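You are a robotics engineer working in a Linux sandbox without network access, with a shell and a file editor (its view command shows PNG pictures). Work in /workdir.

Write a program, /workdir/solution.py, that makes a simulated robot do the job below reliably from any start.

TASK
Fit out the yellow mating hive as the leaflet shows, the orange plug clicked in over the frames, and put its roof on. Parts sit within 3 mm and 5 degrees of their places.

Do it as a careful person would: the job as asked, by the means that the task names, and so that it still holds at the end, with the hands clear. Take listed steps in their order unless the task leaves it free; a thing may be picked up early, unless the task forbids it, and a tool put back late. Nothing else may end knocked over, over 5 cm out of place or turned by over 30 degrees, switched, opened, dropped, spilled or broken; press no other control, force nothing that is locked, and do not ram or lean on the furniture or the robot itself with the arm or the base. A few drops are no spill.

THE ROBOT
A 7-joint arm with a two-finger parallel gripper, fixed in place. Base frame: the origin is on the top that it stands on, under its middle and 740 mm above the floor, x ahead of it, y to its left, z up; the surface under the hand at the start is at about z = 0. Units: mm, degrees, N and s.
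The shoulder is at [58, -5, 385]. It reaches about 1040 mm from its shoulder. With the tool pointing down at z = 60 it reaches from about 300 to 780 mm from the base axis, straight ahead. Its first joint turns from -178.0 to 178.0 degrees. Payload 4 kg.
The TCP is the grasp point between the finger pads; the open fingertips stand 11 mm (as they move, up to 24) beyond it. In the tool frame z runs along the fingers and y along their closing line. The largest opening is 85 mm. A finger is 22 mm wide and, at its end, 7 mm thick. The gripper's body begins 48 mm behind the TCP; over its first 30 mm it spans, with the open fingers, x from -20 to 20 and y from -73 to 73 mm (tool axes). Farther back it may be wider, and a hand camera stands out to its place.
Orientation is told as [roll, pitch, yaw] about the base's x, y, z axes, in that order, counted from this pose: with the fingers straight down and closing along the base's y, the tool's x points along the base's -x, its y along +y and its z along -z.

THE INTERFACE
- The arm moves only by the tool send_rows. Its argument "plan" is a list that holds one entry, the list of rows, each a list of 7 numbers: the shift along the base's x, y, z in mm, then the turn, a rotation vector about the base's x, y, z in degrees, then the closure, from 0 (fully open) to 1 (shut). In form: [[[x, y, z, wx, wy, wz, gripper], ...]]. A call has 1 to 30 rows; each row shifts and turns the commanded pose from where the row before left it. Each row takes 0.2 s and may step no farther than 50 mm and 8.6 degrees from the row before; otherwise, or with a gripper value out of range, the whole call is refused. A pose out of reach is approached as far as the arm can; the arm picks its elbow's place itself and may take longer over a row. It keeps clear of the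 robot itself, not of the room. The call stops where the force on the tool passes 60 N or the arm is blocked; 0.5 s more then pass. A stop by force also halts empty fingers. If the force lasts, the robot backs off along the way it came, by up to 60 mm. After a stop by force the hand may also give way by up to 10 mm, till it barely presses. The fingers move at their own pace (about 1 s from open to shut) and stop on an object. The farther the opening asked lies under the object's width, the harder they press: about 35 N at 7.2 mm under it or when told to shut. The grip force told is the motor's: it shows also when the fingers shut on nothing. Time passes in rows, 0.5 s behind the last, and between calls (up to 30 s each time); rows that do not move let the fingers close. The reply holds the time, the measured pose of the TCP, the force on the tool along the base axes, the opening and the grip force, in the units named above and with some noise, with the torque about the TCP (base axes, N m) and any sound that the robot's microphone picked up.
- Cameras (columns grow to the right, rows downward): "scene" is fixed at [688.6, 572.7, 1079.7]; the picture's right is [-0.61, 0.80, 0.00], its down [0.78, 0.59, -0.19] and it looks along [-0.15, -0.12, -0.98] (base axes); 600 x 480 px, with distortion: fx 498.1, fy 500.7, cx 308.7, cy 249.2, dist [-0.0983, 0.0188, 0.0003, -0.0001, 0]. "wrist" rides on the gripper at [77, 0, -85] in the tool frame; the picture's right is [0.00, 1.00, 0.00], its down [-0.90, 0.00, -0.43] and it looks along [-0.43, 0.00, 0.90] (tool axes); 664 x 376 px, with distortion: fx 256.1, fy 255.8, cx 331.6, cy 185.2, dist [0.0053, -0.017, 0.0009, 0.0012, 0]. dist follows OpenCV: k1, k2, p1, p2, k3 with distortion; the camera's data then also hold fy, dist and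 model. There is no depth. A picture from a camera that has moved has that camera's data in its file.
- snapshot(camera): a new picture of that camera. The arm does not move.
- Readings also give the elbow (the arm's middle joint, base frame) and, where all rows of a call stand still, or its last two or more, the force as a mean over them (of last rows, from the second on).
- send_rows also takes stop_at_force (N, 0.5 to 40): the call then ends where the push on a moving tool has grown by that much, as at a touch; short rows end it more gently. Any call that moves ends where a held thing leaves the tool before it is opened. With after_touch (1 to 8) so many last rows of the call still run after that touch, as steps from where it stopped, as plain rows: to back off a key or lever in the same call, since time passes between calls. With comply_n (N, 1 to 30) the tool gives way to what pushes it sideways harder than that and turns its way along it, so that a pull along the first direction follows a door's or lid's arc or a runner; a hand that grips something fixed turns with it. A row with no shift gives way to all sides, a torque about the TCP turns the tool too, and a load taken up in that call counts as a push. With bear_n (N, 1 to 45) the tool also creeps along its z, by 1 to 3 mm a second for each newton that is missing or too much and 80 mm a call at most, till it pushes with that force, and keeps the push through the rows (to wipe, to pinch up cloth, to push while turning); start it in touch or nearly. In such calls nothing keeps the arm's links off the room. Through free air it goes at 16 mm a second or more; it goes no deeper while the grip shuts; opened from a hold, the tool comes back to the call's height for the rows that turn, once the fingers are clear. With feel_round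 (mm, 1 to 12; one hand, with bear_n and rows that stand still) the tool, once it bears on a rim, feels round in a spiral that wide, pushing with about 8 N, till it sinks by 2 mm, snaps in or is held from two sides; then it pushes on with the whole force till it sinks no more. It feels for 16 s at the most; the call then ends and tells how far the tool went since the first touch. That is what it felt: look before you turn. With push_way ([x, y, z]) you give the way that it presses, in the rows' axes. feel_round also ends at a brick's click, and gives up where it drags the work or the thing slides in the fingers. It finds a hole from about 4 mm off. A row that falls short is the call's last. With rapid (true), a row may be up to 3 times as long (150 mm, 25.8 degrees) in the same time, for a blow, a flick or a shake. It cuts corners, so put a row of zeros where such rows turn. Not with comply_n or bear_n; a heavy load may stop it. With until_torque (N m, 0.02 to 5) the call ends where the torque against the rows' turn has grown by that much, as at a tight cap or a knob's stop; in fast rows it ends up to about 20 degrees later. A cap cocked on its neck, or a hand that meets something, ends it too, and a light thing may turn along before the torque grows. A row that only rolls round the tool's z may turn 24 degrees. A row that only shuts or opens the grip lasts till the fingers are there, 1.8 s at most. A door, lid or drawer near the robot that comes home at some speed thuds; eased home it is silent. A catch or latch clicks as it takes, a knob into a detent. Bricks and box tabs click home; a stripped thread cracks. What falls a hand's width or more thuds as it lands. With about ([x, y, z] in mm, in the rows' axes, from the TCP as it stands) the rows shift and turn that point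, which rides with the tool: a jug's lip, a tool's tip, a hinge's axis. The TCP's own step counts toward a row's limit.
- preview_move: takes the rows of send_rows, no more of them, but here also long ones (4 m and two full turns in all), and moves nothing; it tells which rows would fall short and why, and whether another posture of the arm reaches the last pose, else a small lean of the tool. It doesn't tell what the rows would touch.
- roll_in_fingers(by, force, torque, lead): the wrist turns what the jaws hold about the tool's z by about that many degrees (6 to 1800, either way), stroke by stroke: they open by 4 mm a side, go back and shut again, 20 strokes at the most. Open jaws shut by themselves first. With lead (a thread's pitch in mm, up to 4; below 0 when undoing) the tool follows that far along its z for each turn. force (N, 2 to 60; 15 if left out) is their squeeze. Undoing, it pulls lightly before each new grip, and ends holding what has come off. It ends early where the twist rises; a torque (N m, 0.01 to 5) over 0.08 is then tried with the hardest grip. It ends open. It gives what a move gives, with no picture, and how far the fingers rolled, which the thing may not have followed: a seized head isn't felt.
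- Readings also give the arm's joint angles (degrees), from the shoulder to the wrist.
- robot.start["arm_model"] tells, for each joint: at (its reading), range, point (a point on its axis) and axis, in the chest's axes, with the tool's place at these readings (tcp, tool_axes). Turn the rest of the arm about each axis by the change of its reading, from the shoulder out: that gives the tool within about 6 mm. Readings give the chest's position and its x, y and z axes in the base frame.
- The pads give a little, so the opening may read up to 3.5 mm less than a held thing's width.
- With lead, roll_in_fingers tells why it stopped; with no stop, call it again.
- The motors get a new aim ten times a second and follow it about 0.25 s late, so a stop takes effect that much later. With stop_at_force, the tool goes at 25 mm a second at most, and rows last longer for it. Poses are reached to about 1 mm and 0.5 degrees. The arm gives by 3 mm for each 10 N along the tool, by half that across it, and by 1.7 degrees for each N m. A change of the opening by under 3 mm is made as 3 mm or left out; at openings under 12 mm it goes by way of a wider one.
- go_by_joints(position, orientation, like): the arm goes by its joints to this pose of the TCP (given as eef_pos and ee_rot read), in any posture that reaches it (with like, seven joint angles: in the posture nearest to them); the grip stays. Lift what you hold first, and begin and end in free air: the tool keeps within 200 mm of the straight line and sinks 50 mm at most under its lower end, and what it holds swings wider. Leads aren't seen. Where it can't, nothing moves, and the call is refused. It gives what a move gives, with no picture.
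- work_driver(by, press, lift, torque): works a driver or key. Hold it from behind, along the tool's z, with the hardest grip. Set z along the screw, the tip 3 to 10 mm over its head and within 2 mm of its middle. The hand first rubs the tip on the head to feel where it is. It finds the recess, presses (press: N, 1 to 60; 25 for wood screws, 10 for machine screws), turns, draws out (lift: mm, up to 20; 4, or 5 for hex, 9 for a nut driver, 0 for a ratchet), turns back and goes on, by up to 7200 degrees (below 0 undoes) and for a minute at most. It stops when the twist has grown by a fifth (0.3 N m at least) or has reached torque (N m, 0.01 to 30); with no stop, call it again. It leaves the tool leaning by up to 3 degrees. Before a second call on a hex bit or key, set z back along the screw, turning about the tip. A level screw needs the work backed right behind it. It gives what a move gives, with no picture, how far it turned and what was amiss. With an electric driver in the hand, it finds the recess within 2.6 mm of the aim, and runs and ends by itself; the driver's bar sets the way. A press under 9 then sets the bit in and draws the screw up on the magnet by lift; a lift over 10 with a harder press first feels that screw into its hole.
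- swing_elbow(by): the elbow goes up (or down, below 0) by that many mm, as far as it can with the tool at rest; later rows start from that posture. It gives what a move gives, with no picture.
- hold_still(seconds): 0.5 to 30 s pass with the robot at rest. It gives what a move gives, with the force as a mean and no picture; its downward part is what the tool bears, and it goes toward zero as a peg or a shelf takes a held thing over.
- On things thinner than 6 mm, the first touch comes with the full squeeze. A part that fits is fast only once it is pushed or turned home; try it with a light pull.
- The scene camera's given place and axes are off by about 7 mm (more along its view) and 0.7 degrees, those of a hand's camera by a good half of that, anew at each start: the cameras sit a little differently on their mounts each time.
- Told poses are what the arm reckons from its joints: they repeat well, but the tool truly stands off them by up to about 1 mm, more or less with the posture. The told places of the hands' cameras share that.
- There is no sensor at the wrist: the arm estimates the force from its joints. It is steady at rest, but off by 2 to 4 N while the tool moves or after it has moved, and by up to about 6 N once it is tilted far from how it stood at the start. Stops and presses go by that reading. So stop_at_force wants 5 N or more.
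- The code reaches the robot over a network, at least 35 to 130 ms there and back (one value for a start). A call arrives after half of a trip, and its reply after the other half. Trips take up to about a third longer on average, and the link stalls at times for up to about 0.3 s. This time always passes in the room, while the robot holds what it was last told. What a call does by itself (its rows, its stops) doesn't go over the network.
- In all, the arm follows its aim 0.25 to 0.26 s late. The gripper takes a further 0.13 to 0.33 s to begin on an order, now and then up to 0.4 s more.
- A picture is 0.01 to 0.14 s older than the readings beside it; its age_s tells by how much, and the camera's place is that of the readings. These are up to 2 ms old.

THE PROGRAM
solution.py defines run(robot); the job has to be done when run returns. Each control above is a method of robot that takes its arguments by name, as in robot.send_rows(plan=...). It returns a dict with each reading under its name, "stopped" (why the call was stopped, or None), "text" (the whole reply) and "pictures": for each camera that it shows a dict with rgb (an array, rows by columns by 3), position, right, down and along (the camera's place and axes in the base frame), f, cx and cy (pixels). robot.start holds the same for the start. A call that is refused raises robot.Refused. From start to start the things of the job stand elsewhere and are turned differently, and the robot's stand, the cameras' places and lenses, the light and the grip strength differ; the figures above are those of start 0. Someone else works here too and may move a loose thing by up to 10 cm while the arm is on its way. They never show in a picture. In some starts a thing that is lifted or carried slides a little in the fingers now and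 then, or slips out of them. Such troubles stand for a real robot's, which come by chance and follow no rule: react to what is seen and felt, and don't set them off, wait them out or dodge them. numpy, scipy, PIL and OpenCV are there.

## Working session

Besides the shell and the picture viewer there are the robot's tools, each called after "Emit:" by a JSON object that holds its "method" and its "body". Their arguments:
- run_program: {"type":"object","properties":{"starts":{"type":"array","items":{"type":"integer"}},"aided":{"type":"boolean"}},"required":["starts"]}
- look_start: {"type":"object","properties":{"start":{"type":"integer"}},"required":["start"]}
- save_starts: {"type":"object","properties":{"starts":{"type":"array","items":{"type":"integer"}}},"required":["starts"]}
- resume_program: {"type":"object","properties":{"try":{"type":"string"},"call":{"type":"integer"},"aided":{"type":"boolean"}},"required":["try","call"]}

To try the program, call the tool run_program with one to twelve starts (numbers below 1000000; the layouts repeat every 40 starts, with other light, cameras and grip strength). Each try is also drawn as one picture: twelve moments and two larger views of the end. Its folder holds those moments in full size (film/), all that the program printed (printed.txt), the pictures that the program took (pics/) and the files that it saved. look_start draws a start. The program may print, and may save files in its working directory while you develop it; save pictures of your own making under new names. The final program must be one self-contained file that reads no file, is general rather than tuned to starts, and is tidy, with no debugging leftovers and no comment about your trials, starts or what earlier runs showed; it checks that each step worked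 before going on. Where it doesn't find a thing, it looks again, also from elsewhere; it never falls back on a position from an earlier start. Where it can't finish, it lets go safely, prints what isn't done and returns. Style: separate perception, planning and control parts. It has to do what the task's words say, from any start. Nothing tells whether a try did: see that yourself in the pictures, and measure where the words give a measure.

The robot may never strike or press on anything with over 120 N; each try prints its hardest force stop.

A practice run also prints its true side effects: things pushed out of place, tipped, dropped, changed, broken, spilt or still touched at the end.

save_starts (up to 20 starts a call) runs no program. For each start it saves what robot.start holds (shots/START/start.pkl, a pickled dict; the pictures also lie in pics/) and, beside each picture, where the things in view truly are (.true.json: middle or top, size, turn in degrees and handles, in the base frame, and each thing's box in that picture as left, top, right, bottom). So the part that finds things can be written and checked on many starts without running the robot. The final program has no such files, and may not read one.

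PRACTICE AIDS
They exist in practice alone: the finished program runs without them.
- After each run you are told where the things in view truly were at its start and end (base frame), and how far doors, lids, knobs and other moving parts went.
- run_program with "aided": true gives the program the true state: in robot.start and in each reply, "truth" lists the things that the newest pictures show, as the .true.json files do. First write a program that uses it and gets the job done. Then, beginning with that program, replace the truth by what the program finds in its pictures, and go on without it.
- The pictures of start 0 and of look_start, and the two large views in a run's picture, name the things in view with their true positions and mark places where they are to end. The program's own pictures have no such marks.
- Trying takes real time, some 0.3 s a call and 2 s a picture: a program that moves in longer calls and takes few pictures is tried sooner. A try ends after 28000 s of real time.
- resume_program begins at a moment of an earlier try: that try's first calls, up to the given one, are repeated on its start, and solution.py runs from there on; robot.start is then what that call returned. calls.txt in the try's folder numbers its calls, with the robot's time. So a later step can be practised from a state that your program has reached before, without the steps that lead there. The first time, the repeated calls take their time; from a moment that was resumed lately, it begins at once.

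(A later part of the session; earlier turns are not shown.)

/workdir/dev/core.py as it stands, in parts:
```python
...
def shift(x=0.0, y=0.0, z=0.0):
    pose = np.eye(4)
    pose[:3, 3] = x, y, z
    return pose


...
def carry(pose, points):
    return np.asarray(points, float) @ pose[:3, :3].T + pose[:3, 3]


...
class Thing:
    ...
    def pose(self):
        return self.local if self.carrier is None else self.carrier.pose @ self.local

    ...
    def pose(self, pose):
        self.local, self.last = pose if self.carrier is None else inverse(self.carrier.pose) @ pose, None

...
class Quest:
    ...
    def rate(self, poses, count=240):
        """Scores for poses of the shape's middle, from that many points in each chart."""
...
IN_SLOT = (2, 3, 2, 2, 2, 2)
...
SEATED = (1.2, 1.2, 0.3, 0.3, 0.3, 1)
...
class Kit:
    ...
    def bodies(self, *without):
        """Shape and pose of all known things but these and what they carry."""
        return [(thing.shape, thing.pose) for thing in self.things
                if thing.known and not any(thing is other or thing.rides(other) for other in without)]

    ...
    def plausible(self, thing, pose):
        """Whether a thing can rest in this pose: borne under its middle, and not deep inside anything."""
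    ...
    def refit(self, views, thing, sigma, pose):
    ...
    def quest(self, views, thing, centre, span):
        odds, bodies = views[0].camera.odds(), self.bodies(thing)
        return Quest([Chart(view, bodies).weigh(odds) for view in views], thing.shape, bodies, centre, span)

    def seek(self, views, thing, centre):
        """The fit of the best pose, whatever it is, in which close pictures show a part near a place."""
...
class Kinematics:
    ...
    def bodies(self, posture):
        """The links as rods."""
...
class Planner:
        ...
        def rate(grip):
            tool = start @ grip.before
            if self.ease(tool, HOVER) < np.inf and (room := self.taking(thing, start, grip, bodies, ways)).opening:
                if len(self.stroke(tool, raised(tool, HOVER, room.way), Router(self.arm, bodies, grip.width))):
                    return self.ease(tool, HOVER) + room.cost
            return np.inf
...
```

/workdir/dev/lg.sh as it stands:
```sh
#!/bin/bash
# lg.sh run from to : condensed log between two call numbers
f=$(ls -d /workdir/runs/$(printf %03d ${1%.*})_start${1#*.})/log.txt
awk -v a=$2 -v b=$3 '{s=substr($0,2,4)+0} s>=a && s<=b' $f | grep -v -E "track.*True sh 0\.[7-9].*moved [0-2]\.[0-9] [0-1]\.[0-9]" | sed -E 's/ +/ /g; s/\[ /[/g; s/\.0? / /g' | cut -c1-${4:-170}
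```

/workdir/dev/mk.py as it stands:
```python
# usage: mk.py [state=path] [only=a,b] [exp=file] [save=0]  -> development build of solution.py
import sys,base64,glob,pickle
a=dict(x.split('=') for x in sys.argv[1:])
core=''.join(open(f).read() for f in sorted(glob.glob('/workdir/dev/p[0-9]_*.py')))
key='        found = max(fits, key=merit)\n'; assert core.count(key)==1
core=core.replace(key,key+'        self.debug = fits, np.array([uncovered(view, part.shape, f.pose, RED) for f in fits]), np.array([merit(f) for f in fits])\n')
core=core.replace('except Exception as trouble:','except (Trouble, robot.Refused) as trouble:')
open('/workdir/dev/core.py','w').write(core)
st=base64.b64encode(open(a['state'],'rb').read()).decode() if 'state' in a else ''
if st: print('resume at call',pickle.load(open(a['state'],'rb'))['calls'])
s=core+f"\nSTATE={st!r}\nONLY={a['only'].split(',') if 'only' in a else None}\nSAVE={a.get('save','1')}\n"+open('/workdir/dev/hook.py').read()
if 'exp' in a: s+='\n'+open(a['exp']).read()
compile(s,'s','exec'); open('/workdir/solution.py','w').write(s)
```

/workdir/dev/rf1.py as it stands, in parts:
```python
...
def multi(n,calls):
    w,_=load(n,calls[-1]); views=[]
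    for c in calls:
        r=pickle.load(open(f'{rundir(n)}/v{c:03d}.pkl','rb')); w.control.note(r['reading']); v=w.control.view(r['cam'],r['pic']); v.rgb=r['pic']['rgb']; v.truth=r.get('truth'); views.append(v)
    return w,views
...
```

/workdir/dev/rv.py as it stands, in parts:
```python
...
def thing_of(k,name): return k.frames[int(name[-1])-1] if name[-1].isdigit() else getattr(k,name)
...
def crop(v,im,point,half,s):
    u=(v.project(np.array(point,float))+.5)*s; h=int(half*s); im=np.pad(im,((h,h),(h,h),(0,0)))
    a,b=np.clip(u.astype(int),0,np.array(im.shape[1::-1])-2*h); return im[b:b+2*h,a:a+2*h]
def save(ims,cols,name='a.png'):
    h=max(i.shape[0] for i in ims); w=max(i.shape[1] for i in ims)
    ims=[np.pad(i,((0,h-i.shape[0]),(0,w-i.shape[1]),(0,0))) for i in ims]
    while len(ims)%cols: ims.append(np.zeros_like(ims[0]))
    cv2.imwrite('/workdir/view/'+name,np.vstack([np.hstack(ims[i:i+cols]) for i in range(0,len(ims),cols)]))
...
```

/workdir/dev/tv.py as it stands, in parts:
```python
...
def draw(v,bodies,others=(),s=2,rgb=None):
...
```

```bash
cd /workdir/dev; sed "s/^DROP=.*/DROP=dict(names=('feeder','crown board','plug','roof'),low=8,high=52,seed=3,times=1)/" drops.py > /tmp/dr.py; python mk.py exp=/tmp/dr.py; cat chk.py | cut -c1-200
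```

```text
# chk.py run : last true place of every part, in the hive's frame (aided tries)
import sys,glob,pickle,numpy as np
for d in sorted(glob.glob(f'/workdir/runs/{int(sys.argv[1]):03d}_start*')):
    last={}; hive=None
    for f in sorted(glob.glob(d+'/v*.pkl'),key=lambda f:int(f.split('/v')[-1][:-4]))[-75:]:
        T=pickle.load(open(f,'rb')).get('truth') or []
        for t in T:
            if t['name'].endswith('hive'): hive=t
        if hive is None: continue
        a=np.radians(hive['yaw']); R=np.array([[np.cos(a),-np.sin(a),0],[np.sin(a),np.cos(a),0],[0,0,1]]); o=np.array(hive['centre'])*(1,1,0)+R@(0,15,0)
        for t in T:
            n=t['name'].split()[-1]; p=(np.array(t['centre'])-o)@R; y=(t['yaw']-hive['yaw']+90)%180-90
            S=dict(gate=[(-52,-85,52)],feeder=[(78,0,57)],excluder=[(42.7,0,60)],frame=[(x,0,65) for x in(-85.5,-51.7,-17.6,16)],board=[(0,0,120)],plug=[(-68.5,0,113)],roof=[(0,0,133)]).get(n,[])
            if not S: continue
            e=[np.linalg.norm(p-s) for s in S]; i=int(np.argmin(e))
            if len(S)==1 or e[i]<15: last[n+(str(i) if len(S)>1 else '')]=(e[i],abs(y)*(n!='plug'),t.get('tilt',0)*(n!='gate'))
    print(d[-8:].split('start')[-1],len(last),'snap' if 'snap' in open(d+'/log.txt').read() else 'NOSNAP',' '.join(f'{k[:2]}{k[-1] if k[-1].isdigit() else ""}:{v[0]:.1f}/{max(v[1:]):.0f}' for k,v in l
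```

Emit:
{"method": "run_program", "body": {"starts": [212,213,214,215,217,218,219,220], "aided": true}}

```text
start 212: the program ran to its end; ended at 794 s after 589 calls; force stops 0; side effects: none; picture: runs/051_start212/film.png
truly, at the start (base frame, mm): yellow mating hive middle [480.0, 381.0, 57.0], turned 12.0 degrees; little comb frame middle [296.0, 554.0, 51.0], turned -178.0 degrees; little comb frame middle [256.0, 553.0, 51.0], turned -178.0 degrees; little comb frame middle [216.0, 552.0, 51.0], turned -178.0 degrees; little comb frame middle [176.0, 551.0, 51.0], turned -178.0 degrees; white queen excluder middle [138.0, 549.0, 55.0], turned -178.0 degrees; red entrance gate middle [-25.0, 485.0, 3.0], turned 88.0 degrees; blue bee feeder middle [296.0, 321.0, 45.0], turned 179.0 degrees; plywood crown board middle [772.0, 194.0, 12.0], turned -68.0 degrees; tin hive roof middle [811.0, 531.0, 31.0], turned -174.0 degrees; orange cell plug middle [116.0, 320.0, 14.0], turned -95.0 degrees; hive leaflet middle [383.0, 84.0, 133.0], turned 170.0 degrees
truly, at the end (base frame, mm): yellow mating hive middle [479.0, 382.0, 57.0], turned 12.0 degrees; tin hive roof middle [475.0, 397.0, 133.0], turned -168.0 degrees; wooden plug rest middle [230.0, 295.0, 12.0], turned 180.0 degrees; hive leaflet middle [383.0, 82.0, 133.0], turned 170.0 degrees; slotted frame holder middle [200.0, 551.0, 15.0], turned -178.0 degrees
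[370  472s] PRACTICE DROP crown board in hive [  11.1 -109.7  148.9] width 0.0
[370  472s] TROUBLE practice drop
[373  474s]  > hunt crown board
[440  584s] PRACTICE DROP plug in hive [-374.2   -0.    75.4] width 0.0
[440  584s] TROUBLE practice drop
[443  587s]  > hunt plug
[538  725s] PRACTICE DROP roof in hive [347.7  53.2  94.7] width 0.0
[538  725s] TROUBLE practice drop
[541  727s]  > hunt roof
[589  794s] END cpu 98 shots 91

start 213: the program ran to its end; ended at 1021 s after 740 calls; force stops 0; side effects: pw plug rest tipped; pw plug rest was pushed out of place; picture: runs/051_start213/film.png
truly, at the start (base frame, mm): yellow mating hive middle [430.0, 441.0, 57.0], turned 92.0 degrees; little comb frame middle [253.0, 552.0, 51.0], turned -171.0 degrees; little comb frame middle [214.0, 546.0, 51.0], turned -171.0 degrees; little comb frame middle [174.0, 540.0, 51.0], turned -171.0 degrees; little comb frame middle [135.0, 534.0, 51.0], turned -171.0 degrees; white queen excluder middle [97.0, 528.0, 55.0], turned -171.0 degrees; red entrance gate middle [11.0, 586.0, 3.0], turned 107.0 degrees; blue bee feeder middle [247.0, 396.0, 45.0], turned 98.0 degrees; plywood crown board middle [829.0, 208.0, 12.0], turned 87.0 degrees; tin hive roof middle [755.0, 484.0, 31.0], turned -175.0 degrees; orange cell plug middle [471.0, 238.0, 14.0], turned 97.0 degrees; hive leaflet middle [505.0, 62.0, 133.0], turned -175.0 degrees
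truly, at the end (base frame, mm): yellow mating hive middle [430.0, 440.0, 57.0], turned 92.0 degrees; red entrance gate middle [502.0, 390.0, 52.0], turned 92.0 degrees; tin hive roof middle [415.0, 441.0, 133.0], turned 92.0 degrees; slotted frame holder middle [158.0, 540.0, 15.0], turned -172.0 degrees; wooden plug rest middle [265.0, 137.0, 24.0], turned -50.0 degrees; hive leaflet middle [507.0, 55.0, 133.0], turned -175.0 degrees
[ 63   94s] TROUBLE it slipped out of the fingers
[ 66   96s]  > hunt gate
[132  184s] PRACTICE DROP feeder in hive [-38.3 168.1 148.4] width 0.0
[132  184s] TROUBLE practice drop
[135  185s]  > hunt feeder
[157  221s] TROUBLE it slipped out of the fingers
[160  222s]  > hunt feeder
[468  610s] PRACTICE DROP crown board in hive [-50.   -0.2 144.9] width 0.0
[468  610s] TROUBLE practice drop
[471  612s]  > hunt crown board
[573  784s] PRACTICE DROP plug in hive [-207.4  -50.9  174. ] width 0.0
[573  784s] TROUBLE practice drop
[576  786s]  > hunt plug
[663  907s] PRACTICE DROP roof in hive [-103.4  110.5  261.5] width 0.0
[663  907s] TROUBLE practice drop
[666  908s]  > hunt roof
[690  948s] TROUBLE it slipped out of the fingers
[693  949s]  > hunt roof
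[740 1021s] END cpu 150 shots 118

start 214: the program ran to its end; ended at 719 s after 425 calls; force stops 0; side effects: none; picture: runs/051_start214/film.png
truly, at the start (base frame, mm): yellow mating hive middle [623.0, 21.0, 57.0], turned -29.0 degrees; little comb frame middle [448.0, 173.0, 51.0], turned 114.0 degrees; little comb frame middle [432.0, 209.0, 51.0], turned 114.0 degrees; little comb frame middle [416.0, 246.0, 51.0], turned 114.0 degrees; little comb frame middle [400.0, 282.0, 51.0], turned 114.0 degrees; white queen excluder middle [384.0, 317.0, 55.0], turned 114.0 degrees; red entrance gate middle [414.0, -8.0, 3.0], turned -104.0 degrees; blue bee feeder middle [263.0, 179.0, 45.0], turned 56.0 degrees; plywood crown board middle [735.0, -408.0, 12.0], turned -38.0 degrees; tin hive roof middle [873.0, -237.0, 31.0], turned 130.0 degrees; orange cell plug middle [489.0, -91.0, 14.0], turned 163.0 degrees; hive leaflet middle [327.0, -205.0, 133.0], turned 131.0 degrees
truly, at the end (base frame, mm): yellow mating hive middle [688.0, -29.0, 57.0], turned -30.0 degrees; little comb frame middle [448.0, 173.0, 51.0], turned 114.0 degrees; little comb frame middle [432.0, 209.0, 51.0], turned 114.0 degrees; little comb frame middle [416.0, 246.0, 51.0], turned 114.0 degrees; little comb frame middle [400.0, 282.0, 51.0], turned 114.0 degrees; white queen excluder middle [384.0, 317.0, 55.0], turned 114.0 degrees; red entrance gate middle [608.0, -63.0, 52.0], turned -30.0 degrees; blue bee feeder middle [764.0, -52.0, 57.0], turned 150.0 degrees; plywood crown board middle [735.0, -408.0, 12.0], turned -38.0 degrees; tin hive roof middle [873.0, -237.0, 31.0], turned 130.0 degrees; orange cell plug middle [489.0, -91.0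, 14.0], turned 163.0 degrees; hive leaflet middle [327.0, -205.0, 133.0], turned 131.0 degrees
[127  181s] PRACTICE DROP feeder in hive [ 77.7  -0.1 142.1] width 0.0
[127  181s] TROUBLE practice drop
[130  182s]  > hunt feeder
[147  218s]  > free feeder
[160  245s] TROUBLE the arm did not get through ()
[163  247s]  > free feeder
[174  269s] TROUBLE the arm did not get through ()
[177  271s]  > free feeder
[192  310s] TROUBLE the arm did not get through ()
[195  312s]  > free feeder
[207  336s] TROUBLE the arm did not get through ()
[210  338s]  > free feeder
[222  362s] TROUBLE the arm did not get through ()
[225  364s]  > free feeder
[238  389s] TROUBLE the arm did not get through ()
[241  391s]  > free feeder
[254  416s] TROUBLE the arm did not get through ()
[257  418s]  > free feeder
[269  442s] TROUBLE the arm did not get through ()
[272  444s]  > free feeder
[284  468s] TROUBLE the arm did not get through ()
[287  470s]  > free feeder
[299  495s] TROUBLE the arm did not get through ()
[302  497s]  > free feeder
[314  521s] TROUBLE the arm did not get through ()
[317  523s]  > free feeder
[329  547s] TROUBLE the arm did not get through ()
[332  549s]  > free feeder
[344  574s] TROUBLE the arm did not get through ()
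[347  576s]  > free feeder
[360  601s] TROUBLE the arm did not get through ()
[363  603s]  > free feeder
[375  627s] TROUBLE the arm did not get through ()
[378  629s]  > free feeder
[390  654s] TROUBLE the arm did not get through ()
[393  656s]  > free feeder
[406  681s] TROUBLE the arm did not get through ()
[409  682s]  > free feeder
[421  709s] TROUBLE the arm did not get through ()
[424  710s]  > free feeder
[424  710s]  > shunt feeder
Stopped: the feeder cannot be got at. Not done: feeder, excluder, frame 1, frame 2, frame 3, frame 4, check of the inside, crown board, plug, roof.
[425  718s] END cpu 127 shots 46

start 215: the program ran to its end; ended at 1473 s after 738 calls; force stops 0; side effects: none; picture: runs/051_start215/film.png
truly, at the start (base frame, mm): yellow mating hive middle [501.0, 474.0, 57.0], turned -175.0 degrees; little comb frame middle [321.0, 550.0, 51.0], turned -178.0 degrees; little comb frame middle [281.0, 549.0, 51.0], turned -178.0 degrees; little comb frame middle [241.0, 547.0, 51.0], turned -178.0 degrees; little comb frame middle [201.0, 546.0, 51.0], turned -178.0 degrees; white queen excluder middle [163.0, 545.0, 55.0], turned -178.0 degrees; red entrance gate middle [106.0, 240.0, 3.0], turned 81.0 degrees; blue bee feeder middle [363.0, 327.0, 45.0], turned -88.0 degrees; plywood crown board middle [875.0, 280.0, 12.0], turned -62.0 degrees; tin hive roof middle [786.0, 540.0, 31.0], turned 176.0 degrees; orange cell plug middle [156.0, 388.0, 14.0], turned -94.0 degrees; wooden plug rest middle [230.0, 295.0, 12.0], turned 180.0 degrees; slotted frame holder middle [225.0, 547.0, 15.0], turned -178.0 degrees
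truly, at the end (base frame, mm): yellow mating hive middle [502.0, 452.0, 57.0], turned -164.0 degrees; little comb frame middle [321.0, 550.0, 51.0], turned -178.0 degrees; little comb frame middle [281.0, 549.0, 51.0], turned -178.0 degrees; little comb frame middle [241.0, 547.0, 51.0], turned -178.0 degrees; little comb frame middle [201.0, 546.0, 51.0], turned -178.0 degrees; white queen excluder middle [163.0, 545.0, 55.0], turned -178.0 degrees; red entrance gate middle [534.0, 534.0, 52.0], turned -164.0 degrees; blue bee feeder middle [409.0, 220.0, 25.0], turned 94.0 degrees; plywood crown board middle [875.0, 280.0, 12.0], turned -62.0 degrees; tin hive roof middle [786.0, 540.0, 31.0], turned 176.0 degrees; orange cell plug middle [156.0, 388.0, 14.0], turned -94.0 degrees; hive leaflet middle [470.0, 25.0, 133.0], turned -178.0 degrees; wooden plug rest middle [230.0, 295.0, 12.0], turned 180.0 degrees
[113  162s] PRACTICE DROP feeder in hive [138.5 102.4 183.4] width 0.0
[113  162s] TROUBLE practice drop
[116  164s]  > hunt feeder
[125  176s]  > free feeder
[138  207s]  > hunt feeder
[148  219s]  > free feeder
[148  219s]  > shunt feeder
[176  285s]  > hunt feeder
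[185  298s]  > free feeder
[198  329s]  > hunt feeder
[211  354s]  > free feeder
[211  354s]  > shunt feeder
[237  418s]  > hunt feeder
[246  430s]  > free feeder
[259  459s]  > hunt feeder
[270  473s]  > free feeder
[270  473s]  > shunt feeder
[297  540s]  > hunt feeder
[307  553s]  > free feeder
[320  584s]  > hunt feeder
[330  596s]  > free feeder
[330  596s]  > shunt feeder
[356  657s]  > hunt feeder
[365  670s]  > free feeder
[365  670s]  > shunt feeder
[387  728s]  > hunt feeder
[397  740s]  > free feeder
[410  775s]  > hunt feeder
[422  790s]  > free feeder
[435  825s]  > hunt feeder
[447  840s]  > free feeder
[461  874s]  > hunt feeder
[471  886s]  > free feeder
[484  919s]  > hunt feeder
[495  932s]  > free feeder
[510  971s]  > hunt feeder
[521  984s]  > free feeder
[534 1017s]  > hunt feeder
[546 1030s]  > free feeder
[546 1030s]  > shunt feeder
[568 1092s]  > hunt feeder
[577 1103s]  > free feeder
[591 1143s]  > hunt feeder
[601 1155s]  > free feeder
[614 1190s]  > hunt feeder
[623 1202s]  > free feeder
[637 1244s]  > hunt feeder
[646 1255s]  > free feeder
[658 1290s]  > hunt feeder
[668 1302s]  > free feeder
[681 1340s]  > hunt feeder
[695 1364s]  > free feeder
[695 1364s]  > shunt feeder
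[717 1420s]  > hunt feeder
[726 1432s]  > free feeder
Stopped: practice drop. Not done: feeder, excluder, frame 1, frame 2, frame 3, frame 4, check of the inside, crown board, plug, roof.
[738 1473s] END cpu 642 shots 136

start 217: the program ran to its end; ended at 687 s after 441 calls; force stops 0; side effects: none; picture: runs/051_start217/film.png
truly, at the start (base frame, mm): yellow mating hive middle [740.0, -43.0, 57.0], turned 167.0 degrees; little comb frame middle [572.0, 127.0, 51.0], turned 136.0 degrees; little comb frame middle [543.0, 154.0, 51.0], turned 136.0 degrees; little comb frame middle [514.0, 182.0, 51.0], turned 136.0 degrees; little comb frame middle [485.0, 209.0, 51.0], turned 136.0 degrees; white queen excluder middle [458.0, 236.0, 55.0], turned 136.0 degrees; red entrance gate middle [385.0, 91.0, 3.0], turned 88.0 degrees; blue bee feeder middle [472.0, -126.0, 45.0], turned -32.0 degrees; plywood crown board middle [792.0, -410.0, 12.0], turned 139.0 degrees; tin hive roof middle [952.0, -287.0, 31.0], turned 137.0 degrees; orange cell plug middle [277.0, -182.0, 14.0], turned -129.0 degrees; hive leaflet middle [454.0, -427.0, 133.0], turned 132.0 degrees; wooden plug rest middle [371.0, -25.0, 12.0], turned 135.0 degrees
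truly, at the end (base frame, mm): yellow mating hive middle [701.0, -46.0, 57.0], turned 145.0 degrees; little comb frame middle [679.0, -50.0, 65.0], turned 146.0 degrees; little comb frame middle [708.0, -70.0, 65.0], turned 145.0 degrees; little comb frame middle [736.0, -89.0, 65.0], turned 145.0 degrees; little comb frame middle [763.0, -108.0, 65.0], turned 145.0 degrees; white queen excluder middle [659.0, -33.0, 60.0], turned 146.0 degrees; red entrance gate middle [784.0, -18.0, 52.0], turned 145.0 degrees; blue bee feeder middle [629.0, -14.0, 57.0], turned -34.0 degrees; plywood crown board middle [685.0, -70.0, 123.0], turned 145.0 degrees; tin hive roof middle [952.0, -287.0, 31.0], turned 137.0 degrees; orange cell plug middle [277.0, -182.0, 14.0], turned -129.0 degrees; wooden plug rest middle [371.0, -25.0, 12.0], turned 135.0 degrees; slotted frame holder middle [502.0, 193.0, 15.0], turned 136.0 degrees; hive leaflet middle [454.0, -427.0, 133.0], turned 132.0 degrees
[ 18   32s]  > shunt gate
[ 56  124s] TROUBLE it slipped out of the fingers
[ 59  126s]  > hunt gate
[210  334s] TROUBLE it slipped out of the fingers
[213  335s]  > hunt frame 1
[347  534s]  > shunt frame 4
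[439  684s] PRACTICE DROP crown board in hive [ -0.9  50.7 150.2] width 0.0
[439  684s] TROUBLE practice drop
Stopped: it slipped out of the fingers. Not done: crown board, plug, roof.
[441  687s] END cpu 127 shots 73

start 218: the program ran to its end; ended at 1058 s after 678 calls; force stops 0; side effects: none; picture: runs/051_start218/film.png
truly, at the start (base frame, mm): yellow mating hive middle [538.0, 503.0, 57.0], turned 96.0 degrees; little comb frame middle [342.0, 516.0, 51.0], turned 173.0 degrees; little comb frame middle [302.0, 521.0, 51.0], turned 173.0 degrees; little comb frame middle [263.0, 526.0, 51.0], turned 173.0 degrees; little comb frame middle [223.0, 531.0, 51.0], turned 173.0 degrees; white queen excluder middle [185.0, 536.0, 55.0], turned 173.0 degrees; red entrance gate middle [18.0, 547.0, 3.0], turned 175.0 degrees; blue bee feeder middle [341.0, 371.0, 45.0], turned -28.0 degrees; plywood crown board middle [837.0, 280.0, 12.0], turned -117.0 degrees; tin hive roof middle [798.0, 536.0, 31.0], turned 175.0 degrees; orange cell plug middle [477.0, 318.0, 14.0], turned -103.0 degrees; slotted frame holder middle [247.0, 528.0, 15.0], turned 173.0 degrees; wooden plug rest middle [230.0, 295.0, 12.0], turned 180.0 degrees
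truly, at the end (base frame, mm): yellow mating hive middle [537.0, 503.0, 57.0], turned 96.0 degrees; tin hive roof middle [523.0, 501.0, 133.0], turned -84.0 degrees; slotted frame holder middle [247.0, 528.0, 15.0], turned 173.0 degrees
[114  175s] PRACTICE DROP feeder in hive [ 78.2   0.3 173.5] width 0.0
[114  175s] TROUBLE practice drop
[117  176s]  > hunt feeder
[359  508s] PRACTICE DROP crown board in hive [-282.2 -201.4  148.5] width 0.0
[359  508s] TROUBLE practice drop
[362  509s]  > hunt crown board
[436  631s] PRACTICE DROP plug in hive [-127.4   98.2  152.2] width 0.0
[436  631s] TROUBLE practice drop
[439  633s]  > hunt plug
[536  794s] PRACTICE DROP roof in hive [  0.1 149.7 206.6] width 0.0
[536  794s] TROUBLE practice drop
[539  796s]  > hunt roof
[628  985s] TROUBLE the roof is not to be seen
[631  987s]  > hunt roof
[678 1058s] END cpu 147 shots 114

start 219: the program ran to its end; ended at 1214 s after 816 calls; force stops 0; side effects: none; picture: runs/051_start219/film.png
truly, at the start (base frame, mm): yellow mating hive middle [454.0, 451.0, 57.0], turned 11.0 degrees; little comb frame middle [278.0, 445.0, 51.0], turned 179.0 degrees; little comb frame middle [238.0, 446.0, 51.0], turned 179.0 degrees; little comb frame middle [198.0, 446.0, 51.0], turned 179.0 degrees; little comb frame middle [158.0, 447.0, 51.0], turned 179.0 degrees; white queen excluder middle [120.0, 447.0, 55.0], turned 179.0 degrees; red entrance gate middle [59.0, 543.0, 3.0], turned 18.0 degrees; blue bee feeder middle [376.0, 265.0, 45.0], turned 57.0 degrees; plywood crown board middle [846.0, 284.0, 12.0], turned -175.0 degrees; tin hive roof middle [743.0, 477.0, 31.0], turned -180.0 degrees; orange cell plug middle [9.0, 440.0, 14.0], turned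 24.0 degrees; hive leaflet middle [411.0, 53.0, 133.0], turned -174.0 degrees; wooden plug rest middle [180.0, 245.0, 12.0], turned 180.0 degrees; slotted frame holder middle [182.0, 446.0, 15.0], turned 179.0 degrees
truly, at the end (base frame, mm): tin hive roof middle [451.0, 468.0, 133.0], turned -169.0 degrees; slotted frame holder middle [181.0, 446.0, 15.0], turned 179.0 degrees; wooden plug rest middle [180.0, 245.0, 12.0], turned 180.0 degrees
[116  173s] TROUBLE the feeder could not be gripped
[139  200s] PRACTICE DROP feeder in hive [   9.8 -131.5  183.4] width 0.0
[139  200s] TROUBLE practice drop
[142  201s]  > hunt feeder
[153  214s]  > free feeder
[165  249s]  > hunt feeder
[177  263s]  > free feeder
[190  299s]  > hunt feeder
[499  730s] PRACTICE DROP crown board in hive [ 354.9 -251.6  129. ] width 0.0
[499  730s] TROUBLE practice drop
[502  732s]  > hunt crown board
[635  924s] PRACTICE DROP plug in hive [-239.   -93.9  189.4] width 0.0
[635  924s] TROUBLE practice drop
[638  925s]  > hunt plug
[765 1145s] PRACTICE DROP roof in hive [280.3 -46.8 207.9] width 0.0
[765 1145s] TROUBLE practice drop
[768 1147s]  > hunt roof
[816 1214s] END cpu 222 shots 124

start 220: the program ran to its end; ended at 1108 s after 738 calls; force stops 0; side effects: pw cell on the floor; picture: runs/051_start220/film.png
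truly, at the start (base frame, mm): yellow mating hive middle [413.0, -456.0, 57.0], turned 102.0 degrees; little comb frame middle [548.0, -258.0, 51.0], turned 96.0 degrees; little comb frame middle [544.0, -218.0, 51.0], turned 96.0 degrees; little comb frame middle [540.0, -179.0, 51.0], turned 96.0 degrees; little comb frame middle [536.0, -139.0, 51.0], turned 96.0 degrees; white queen excluder middle [532.0, -101.0, 55.0], turned 96.0 degrees; red entrance gate middle [586.0, 36.0, 3.0], turned 22.0 degrees; blue bee feeder middle [334.0, -13.0, 45.0], turned -76.0 degrees; plywood crown board middle [264.0, -803.0, 12.0], turned -60.0 degrees; tin hive roof middle [506.0, -759.0, 31.0], turned 90.0 degrees; orange cell plug middle [479.0, 14.0, 14.0], turned 153.0 degrees; hive leaflet middle [98.0, -412.0, 133.0], turned 87.0 degrees; wooden plug rest middle [295.0, -180.0, 12.0], turned 90.0 degrees
truly, at the end (base frame, mm): yellow mating hive middle [413.0, -456.0, 57.0], turned 102.0 degrees; little comb frame middle [417.0, -544.0, 65.0], turned 102.0 degrees; red entrance gate middle [493.0, -493.0, 52.0], turned 102.0 degrees; plywood crown board middle [398.0, -459.0, 120.0], turned 102.0 degrees; tin hive roof middle [506.0, -759.0, 31.0], turned 90.0 degrees; hive leaflet middle [95.0, -410.0, 133.0], turned 86.0 degrees
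[114  166s] PRACTICE DROP feeder in hive [232.  -61.7 182.4] width 0.0
[114  166s] TROUBLE practice drop
[117  168s]  > hunt feeder
[397  552s] PRACTICE DROP crown board in hive [-85.1 144.1 187.6] width 0.0
[397  552s] TROUBLE practice drop
[400  553s]  > hunt crown board
[471  673s] PRACTICE DROP plug in hive [333.9 -85.8 244.6] width 0.0
[471  673s] TROUBLE practice drop
[474  674s]  > hunt plug
[552  809s] TROUBLE the plug is not to be seen
[555  810s]  > hunt plug
[588  868s] TROUBLE there is no free way
[591  871s]  > hunt plug
[670 1007s] TROUBLE the plug is not to be seen
[673 1009s]  > hunt plug
[736 1106s] TROUBLE the plug is not to be seen
Stopped: the plug is not to be seen. Not done: plug, roof.
[738 1108s] END cpu 175 shots 150
```

```bash
cd /workdir/dev; ./lg.sh 51.214 110 176 200 | grep -v "None sh 0.00" | head -60; ./lg.sh 51.217 425 445 200
```

```text
[117 170s] gauge feeder True pick 0 sh 0.84 dpart [-1.1 -0 0.2 -0.2 0.4 -0.2] in hive [78.8 -0.4 127.8 -0.5 -0.3 179.8] TRUE[-0.1 0.7 -0.6] 
[117 170s] track hive W True sh 0.62 n 196 moved 1.6 0.2 TRUE[0.1 -0.1 -1 ] 
[123 176s] gauge feeder True pick 0 sh 0.83 dpart [-0.4 0 -0.1 0 0.1 -0.1] in hive [78.2 0.2 97.2 0.1 0 180 ] TRUE[-0.4 0.6 -0.2] 
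[123 176s] track hive W True sh 0.69 n 254 moved 0.5 0.2 TRUE[-0 -0.6 -0.9] 
[127 181s] PRACTICE DROP feeder in hive [77.7 -0.1 142.1] width 0.0
[127 181s] TROUBLE practice drop
[127 181s] > doubt feeder
[130 182s] > hunt feeder
[130 182s] > examine 
[140 203s] seek feeder sh 0.77 n 331 at [764.5 -52.2 62.6] up [-0.01, -0.01, -1.0] TRUE[0.5 -1.8 -5.6] (2.6s)
[140 203s] plan feeder cost 2 w12 gc0.8 tw0 open 30/24 way [0 0 1.] tilt 15->15 entry 116 
[140 203s] > pinch feeder
[145 217s] track feeder W True sh 0.56 n 168 moved 0.6 179.8 TRUE[0.5 -1.2 -5.7] 
[147 218s] plan feeder None 
[147 218s] stage feeder None 
[147 218s] plan feeder None 
[147 218s] stage feeder None 
[147 218s] plan feeder None 
[147 218s] stage feeder None 
[147 218s] plan feeder None 
[147 218s] stage feeder None 
[147 218s] > free feeder
[147 218s] clear_away feeder None (2.2s)
[147 218s] rake (array([747.1, -42.8, 131.9]), array([686.4, -7.9, 131.9])) 
[148 226s] set_opening width 0 F [-0.1, -0.6, -1.3] 
[157 235s] ! send_rows {'stop_at_force': 5} stopped in row 15: touch [] F [-1.1, -1.7, -0.4] z 125.6
[158 242s] feel off [-1 -0.2 -14.8 -0.1 -0.1 0 ] slack 99 
[159 244s] feel off [-1.6 0.5 -15.4 0.1 -0 0 ] slack 93 
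[160 245s] TROUBLE the arm did not get through ()
[163 247s] plan feeder None 
[163 247s] stage feeder None 
[163 247s] plan feeder None 
[163 247s] stage feeder None 
[163 247s] plan feeder None 
[163 247s] stage feeder None 
[163 247s] plan feeder None 
[163 247s] stage feeder None 
[163 247s] > free feeder
[163 247s] clear_away feeder None (2.3s)
[163 247s] rake (array([747.1, -42.8, 131.9]), array([686.4, -7.9, 131.9])) 
[164 253s] set_opening width 0 F [0.4, -0.4, 0.0] 
[171 261s] ! send_rows {'stop_at_force': 5} stopped in row 10: touch [] F [1.0, -1.4, -0.7] z 132.2
[172 267s] feel off [-0 -0.8 -19.5 0 0 -0.1] slack 100 
[173 269s] feel off [-0.2 0.7 -19 0.1 -0 0.1] slack 93 
[174 269s] TROUBLE the arm did not get through ()
[432 669s] set_opening width 76 F [-1.7, -1.1, 0.0] 
[433 672s] > insert crown board
[439 684s] PRACTICE DROP crown board in hive [-0.9 50.7 150.2] width 0.0
[439 684s] TROUBLE practice drop
[439 684s] > doubt crown board
[440 684s] ! send_rows {} stopped in row 2: the held thing left the tool [] F [-0.9, -1.3, 0.2] z 172.1
[441 687s] END cpu 127 shots 73
```

```bash
cd /workdir/dev; export OMP_NUM_THREADS=1; ls ../runs/051_start214/v1[345]*.pkl | xargs -n1 basename | tr '\n' ' '; cat > rf3.py <<'EOF'
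from rf1 import *
n=sys.argv[1]; calls=list(map(int,sys.argv[3:])); w,views=multi(n,calls); k=w.kit; t=thing_of(k,sys.argv[2]); t.local=None
for h in t.hints:
    f=k.refit(views,t,IN_SLOT,h); print('hint',carry(h,t.shape.centre),'->',carry(f.pose,t.shape.centre),'%.2f %d'%f[:2])
centre=carry(t.hints[-1],t.shape.centre)[:2]; f=k.seek(views,t,centre); print(carry(f.pose,t.shape.centre),f.pose[2,:3],f[:2])
s=k.refit(views,t,SEATED,t.hints[1]); print('seated',s[:2]); q=k.quest(views,t,centre,260)
print([q.rate(p[None]@shift(*t.shape.centre)) for p in (f.pose,s.pose)],[k.plausible(t,p) for p in (f.pose,s.pose)])
save([crop(v,draw(v,[(t.shape,p)],k.bodies(),s=2),carry(p,t.shape.centre),100,2) for p in (f.pose,s.pose) for v in views],len(views))
EOF
python rf3.py 51.214 feeder 134 137 140
```

```text
v130.pkl v133.pkl v137.pkl v140.pkl v145.pkl v147.pkl Traceback (most recent call last):
  File "/workdir/dev/rf3.py", line 2, in <module>
    n=sys.argv[1]; calls=list(map(int,sys.argv[3:])); w,views=multi(n,calls); k=w.kit; t=thing_of(k,sys.argv[2]); t.local=None
                                                              ~~~~~^^^^^^^^^
  File "/workdir/dev/rf1.py", line 5, in multi
    r=pickle.load(open(f'{rundir(n)}/v{c:03d}.pkl','rb')); w.control.note(r['reading']); v=w.control.view(r['cam'],r['pic']); v.rgb=r['pic']['rgb']; v.truth=r.get('truth'); views.append(v)
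                  ~~~~^^^^^^^^^^^^^^^^^^^^^^^^^^^^^^^^^^
FileNotFoundError: [Errno 2] No such file or directory: '/workdir/runs/051_start214/v134.pkl'
```

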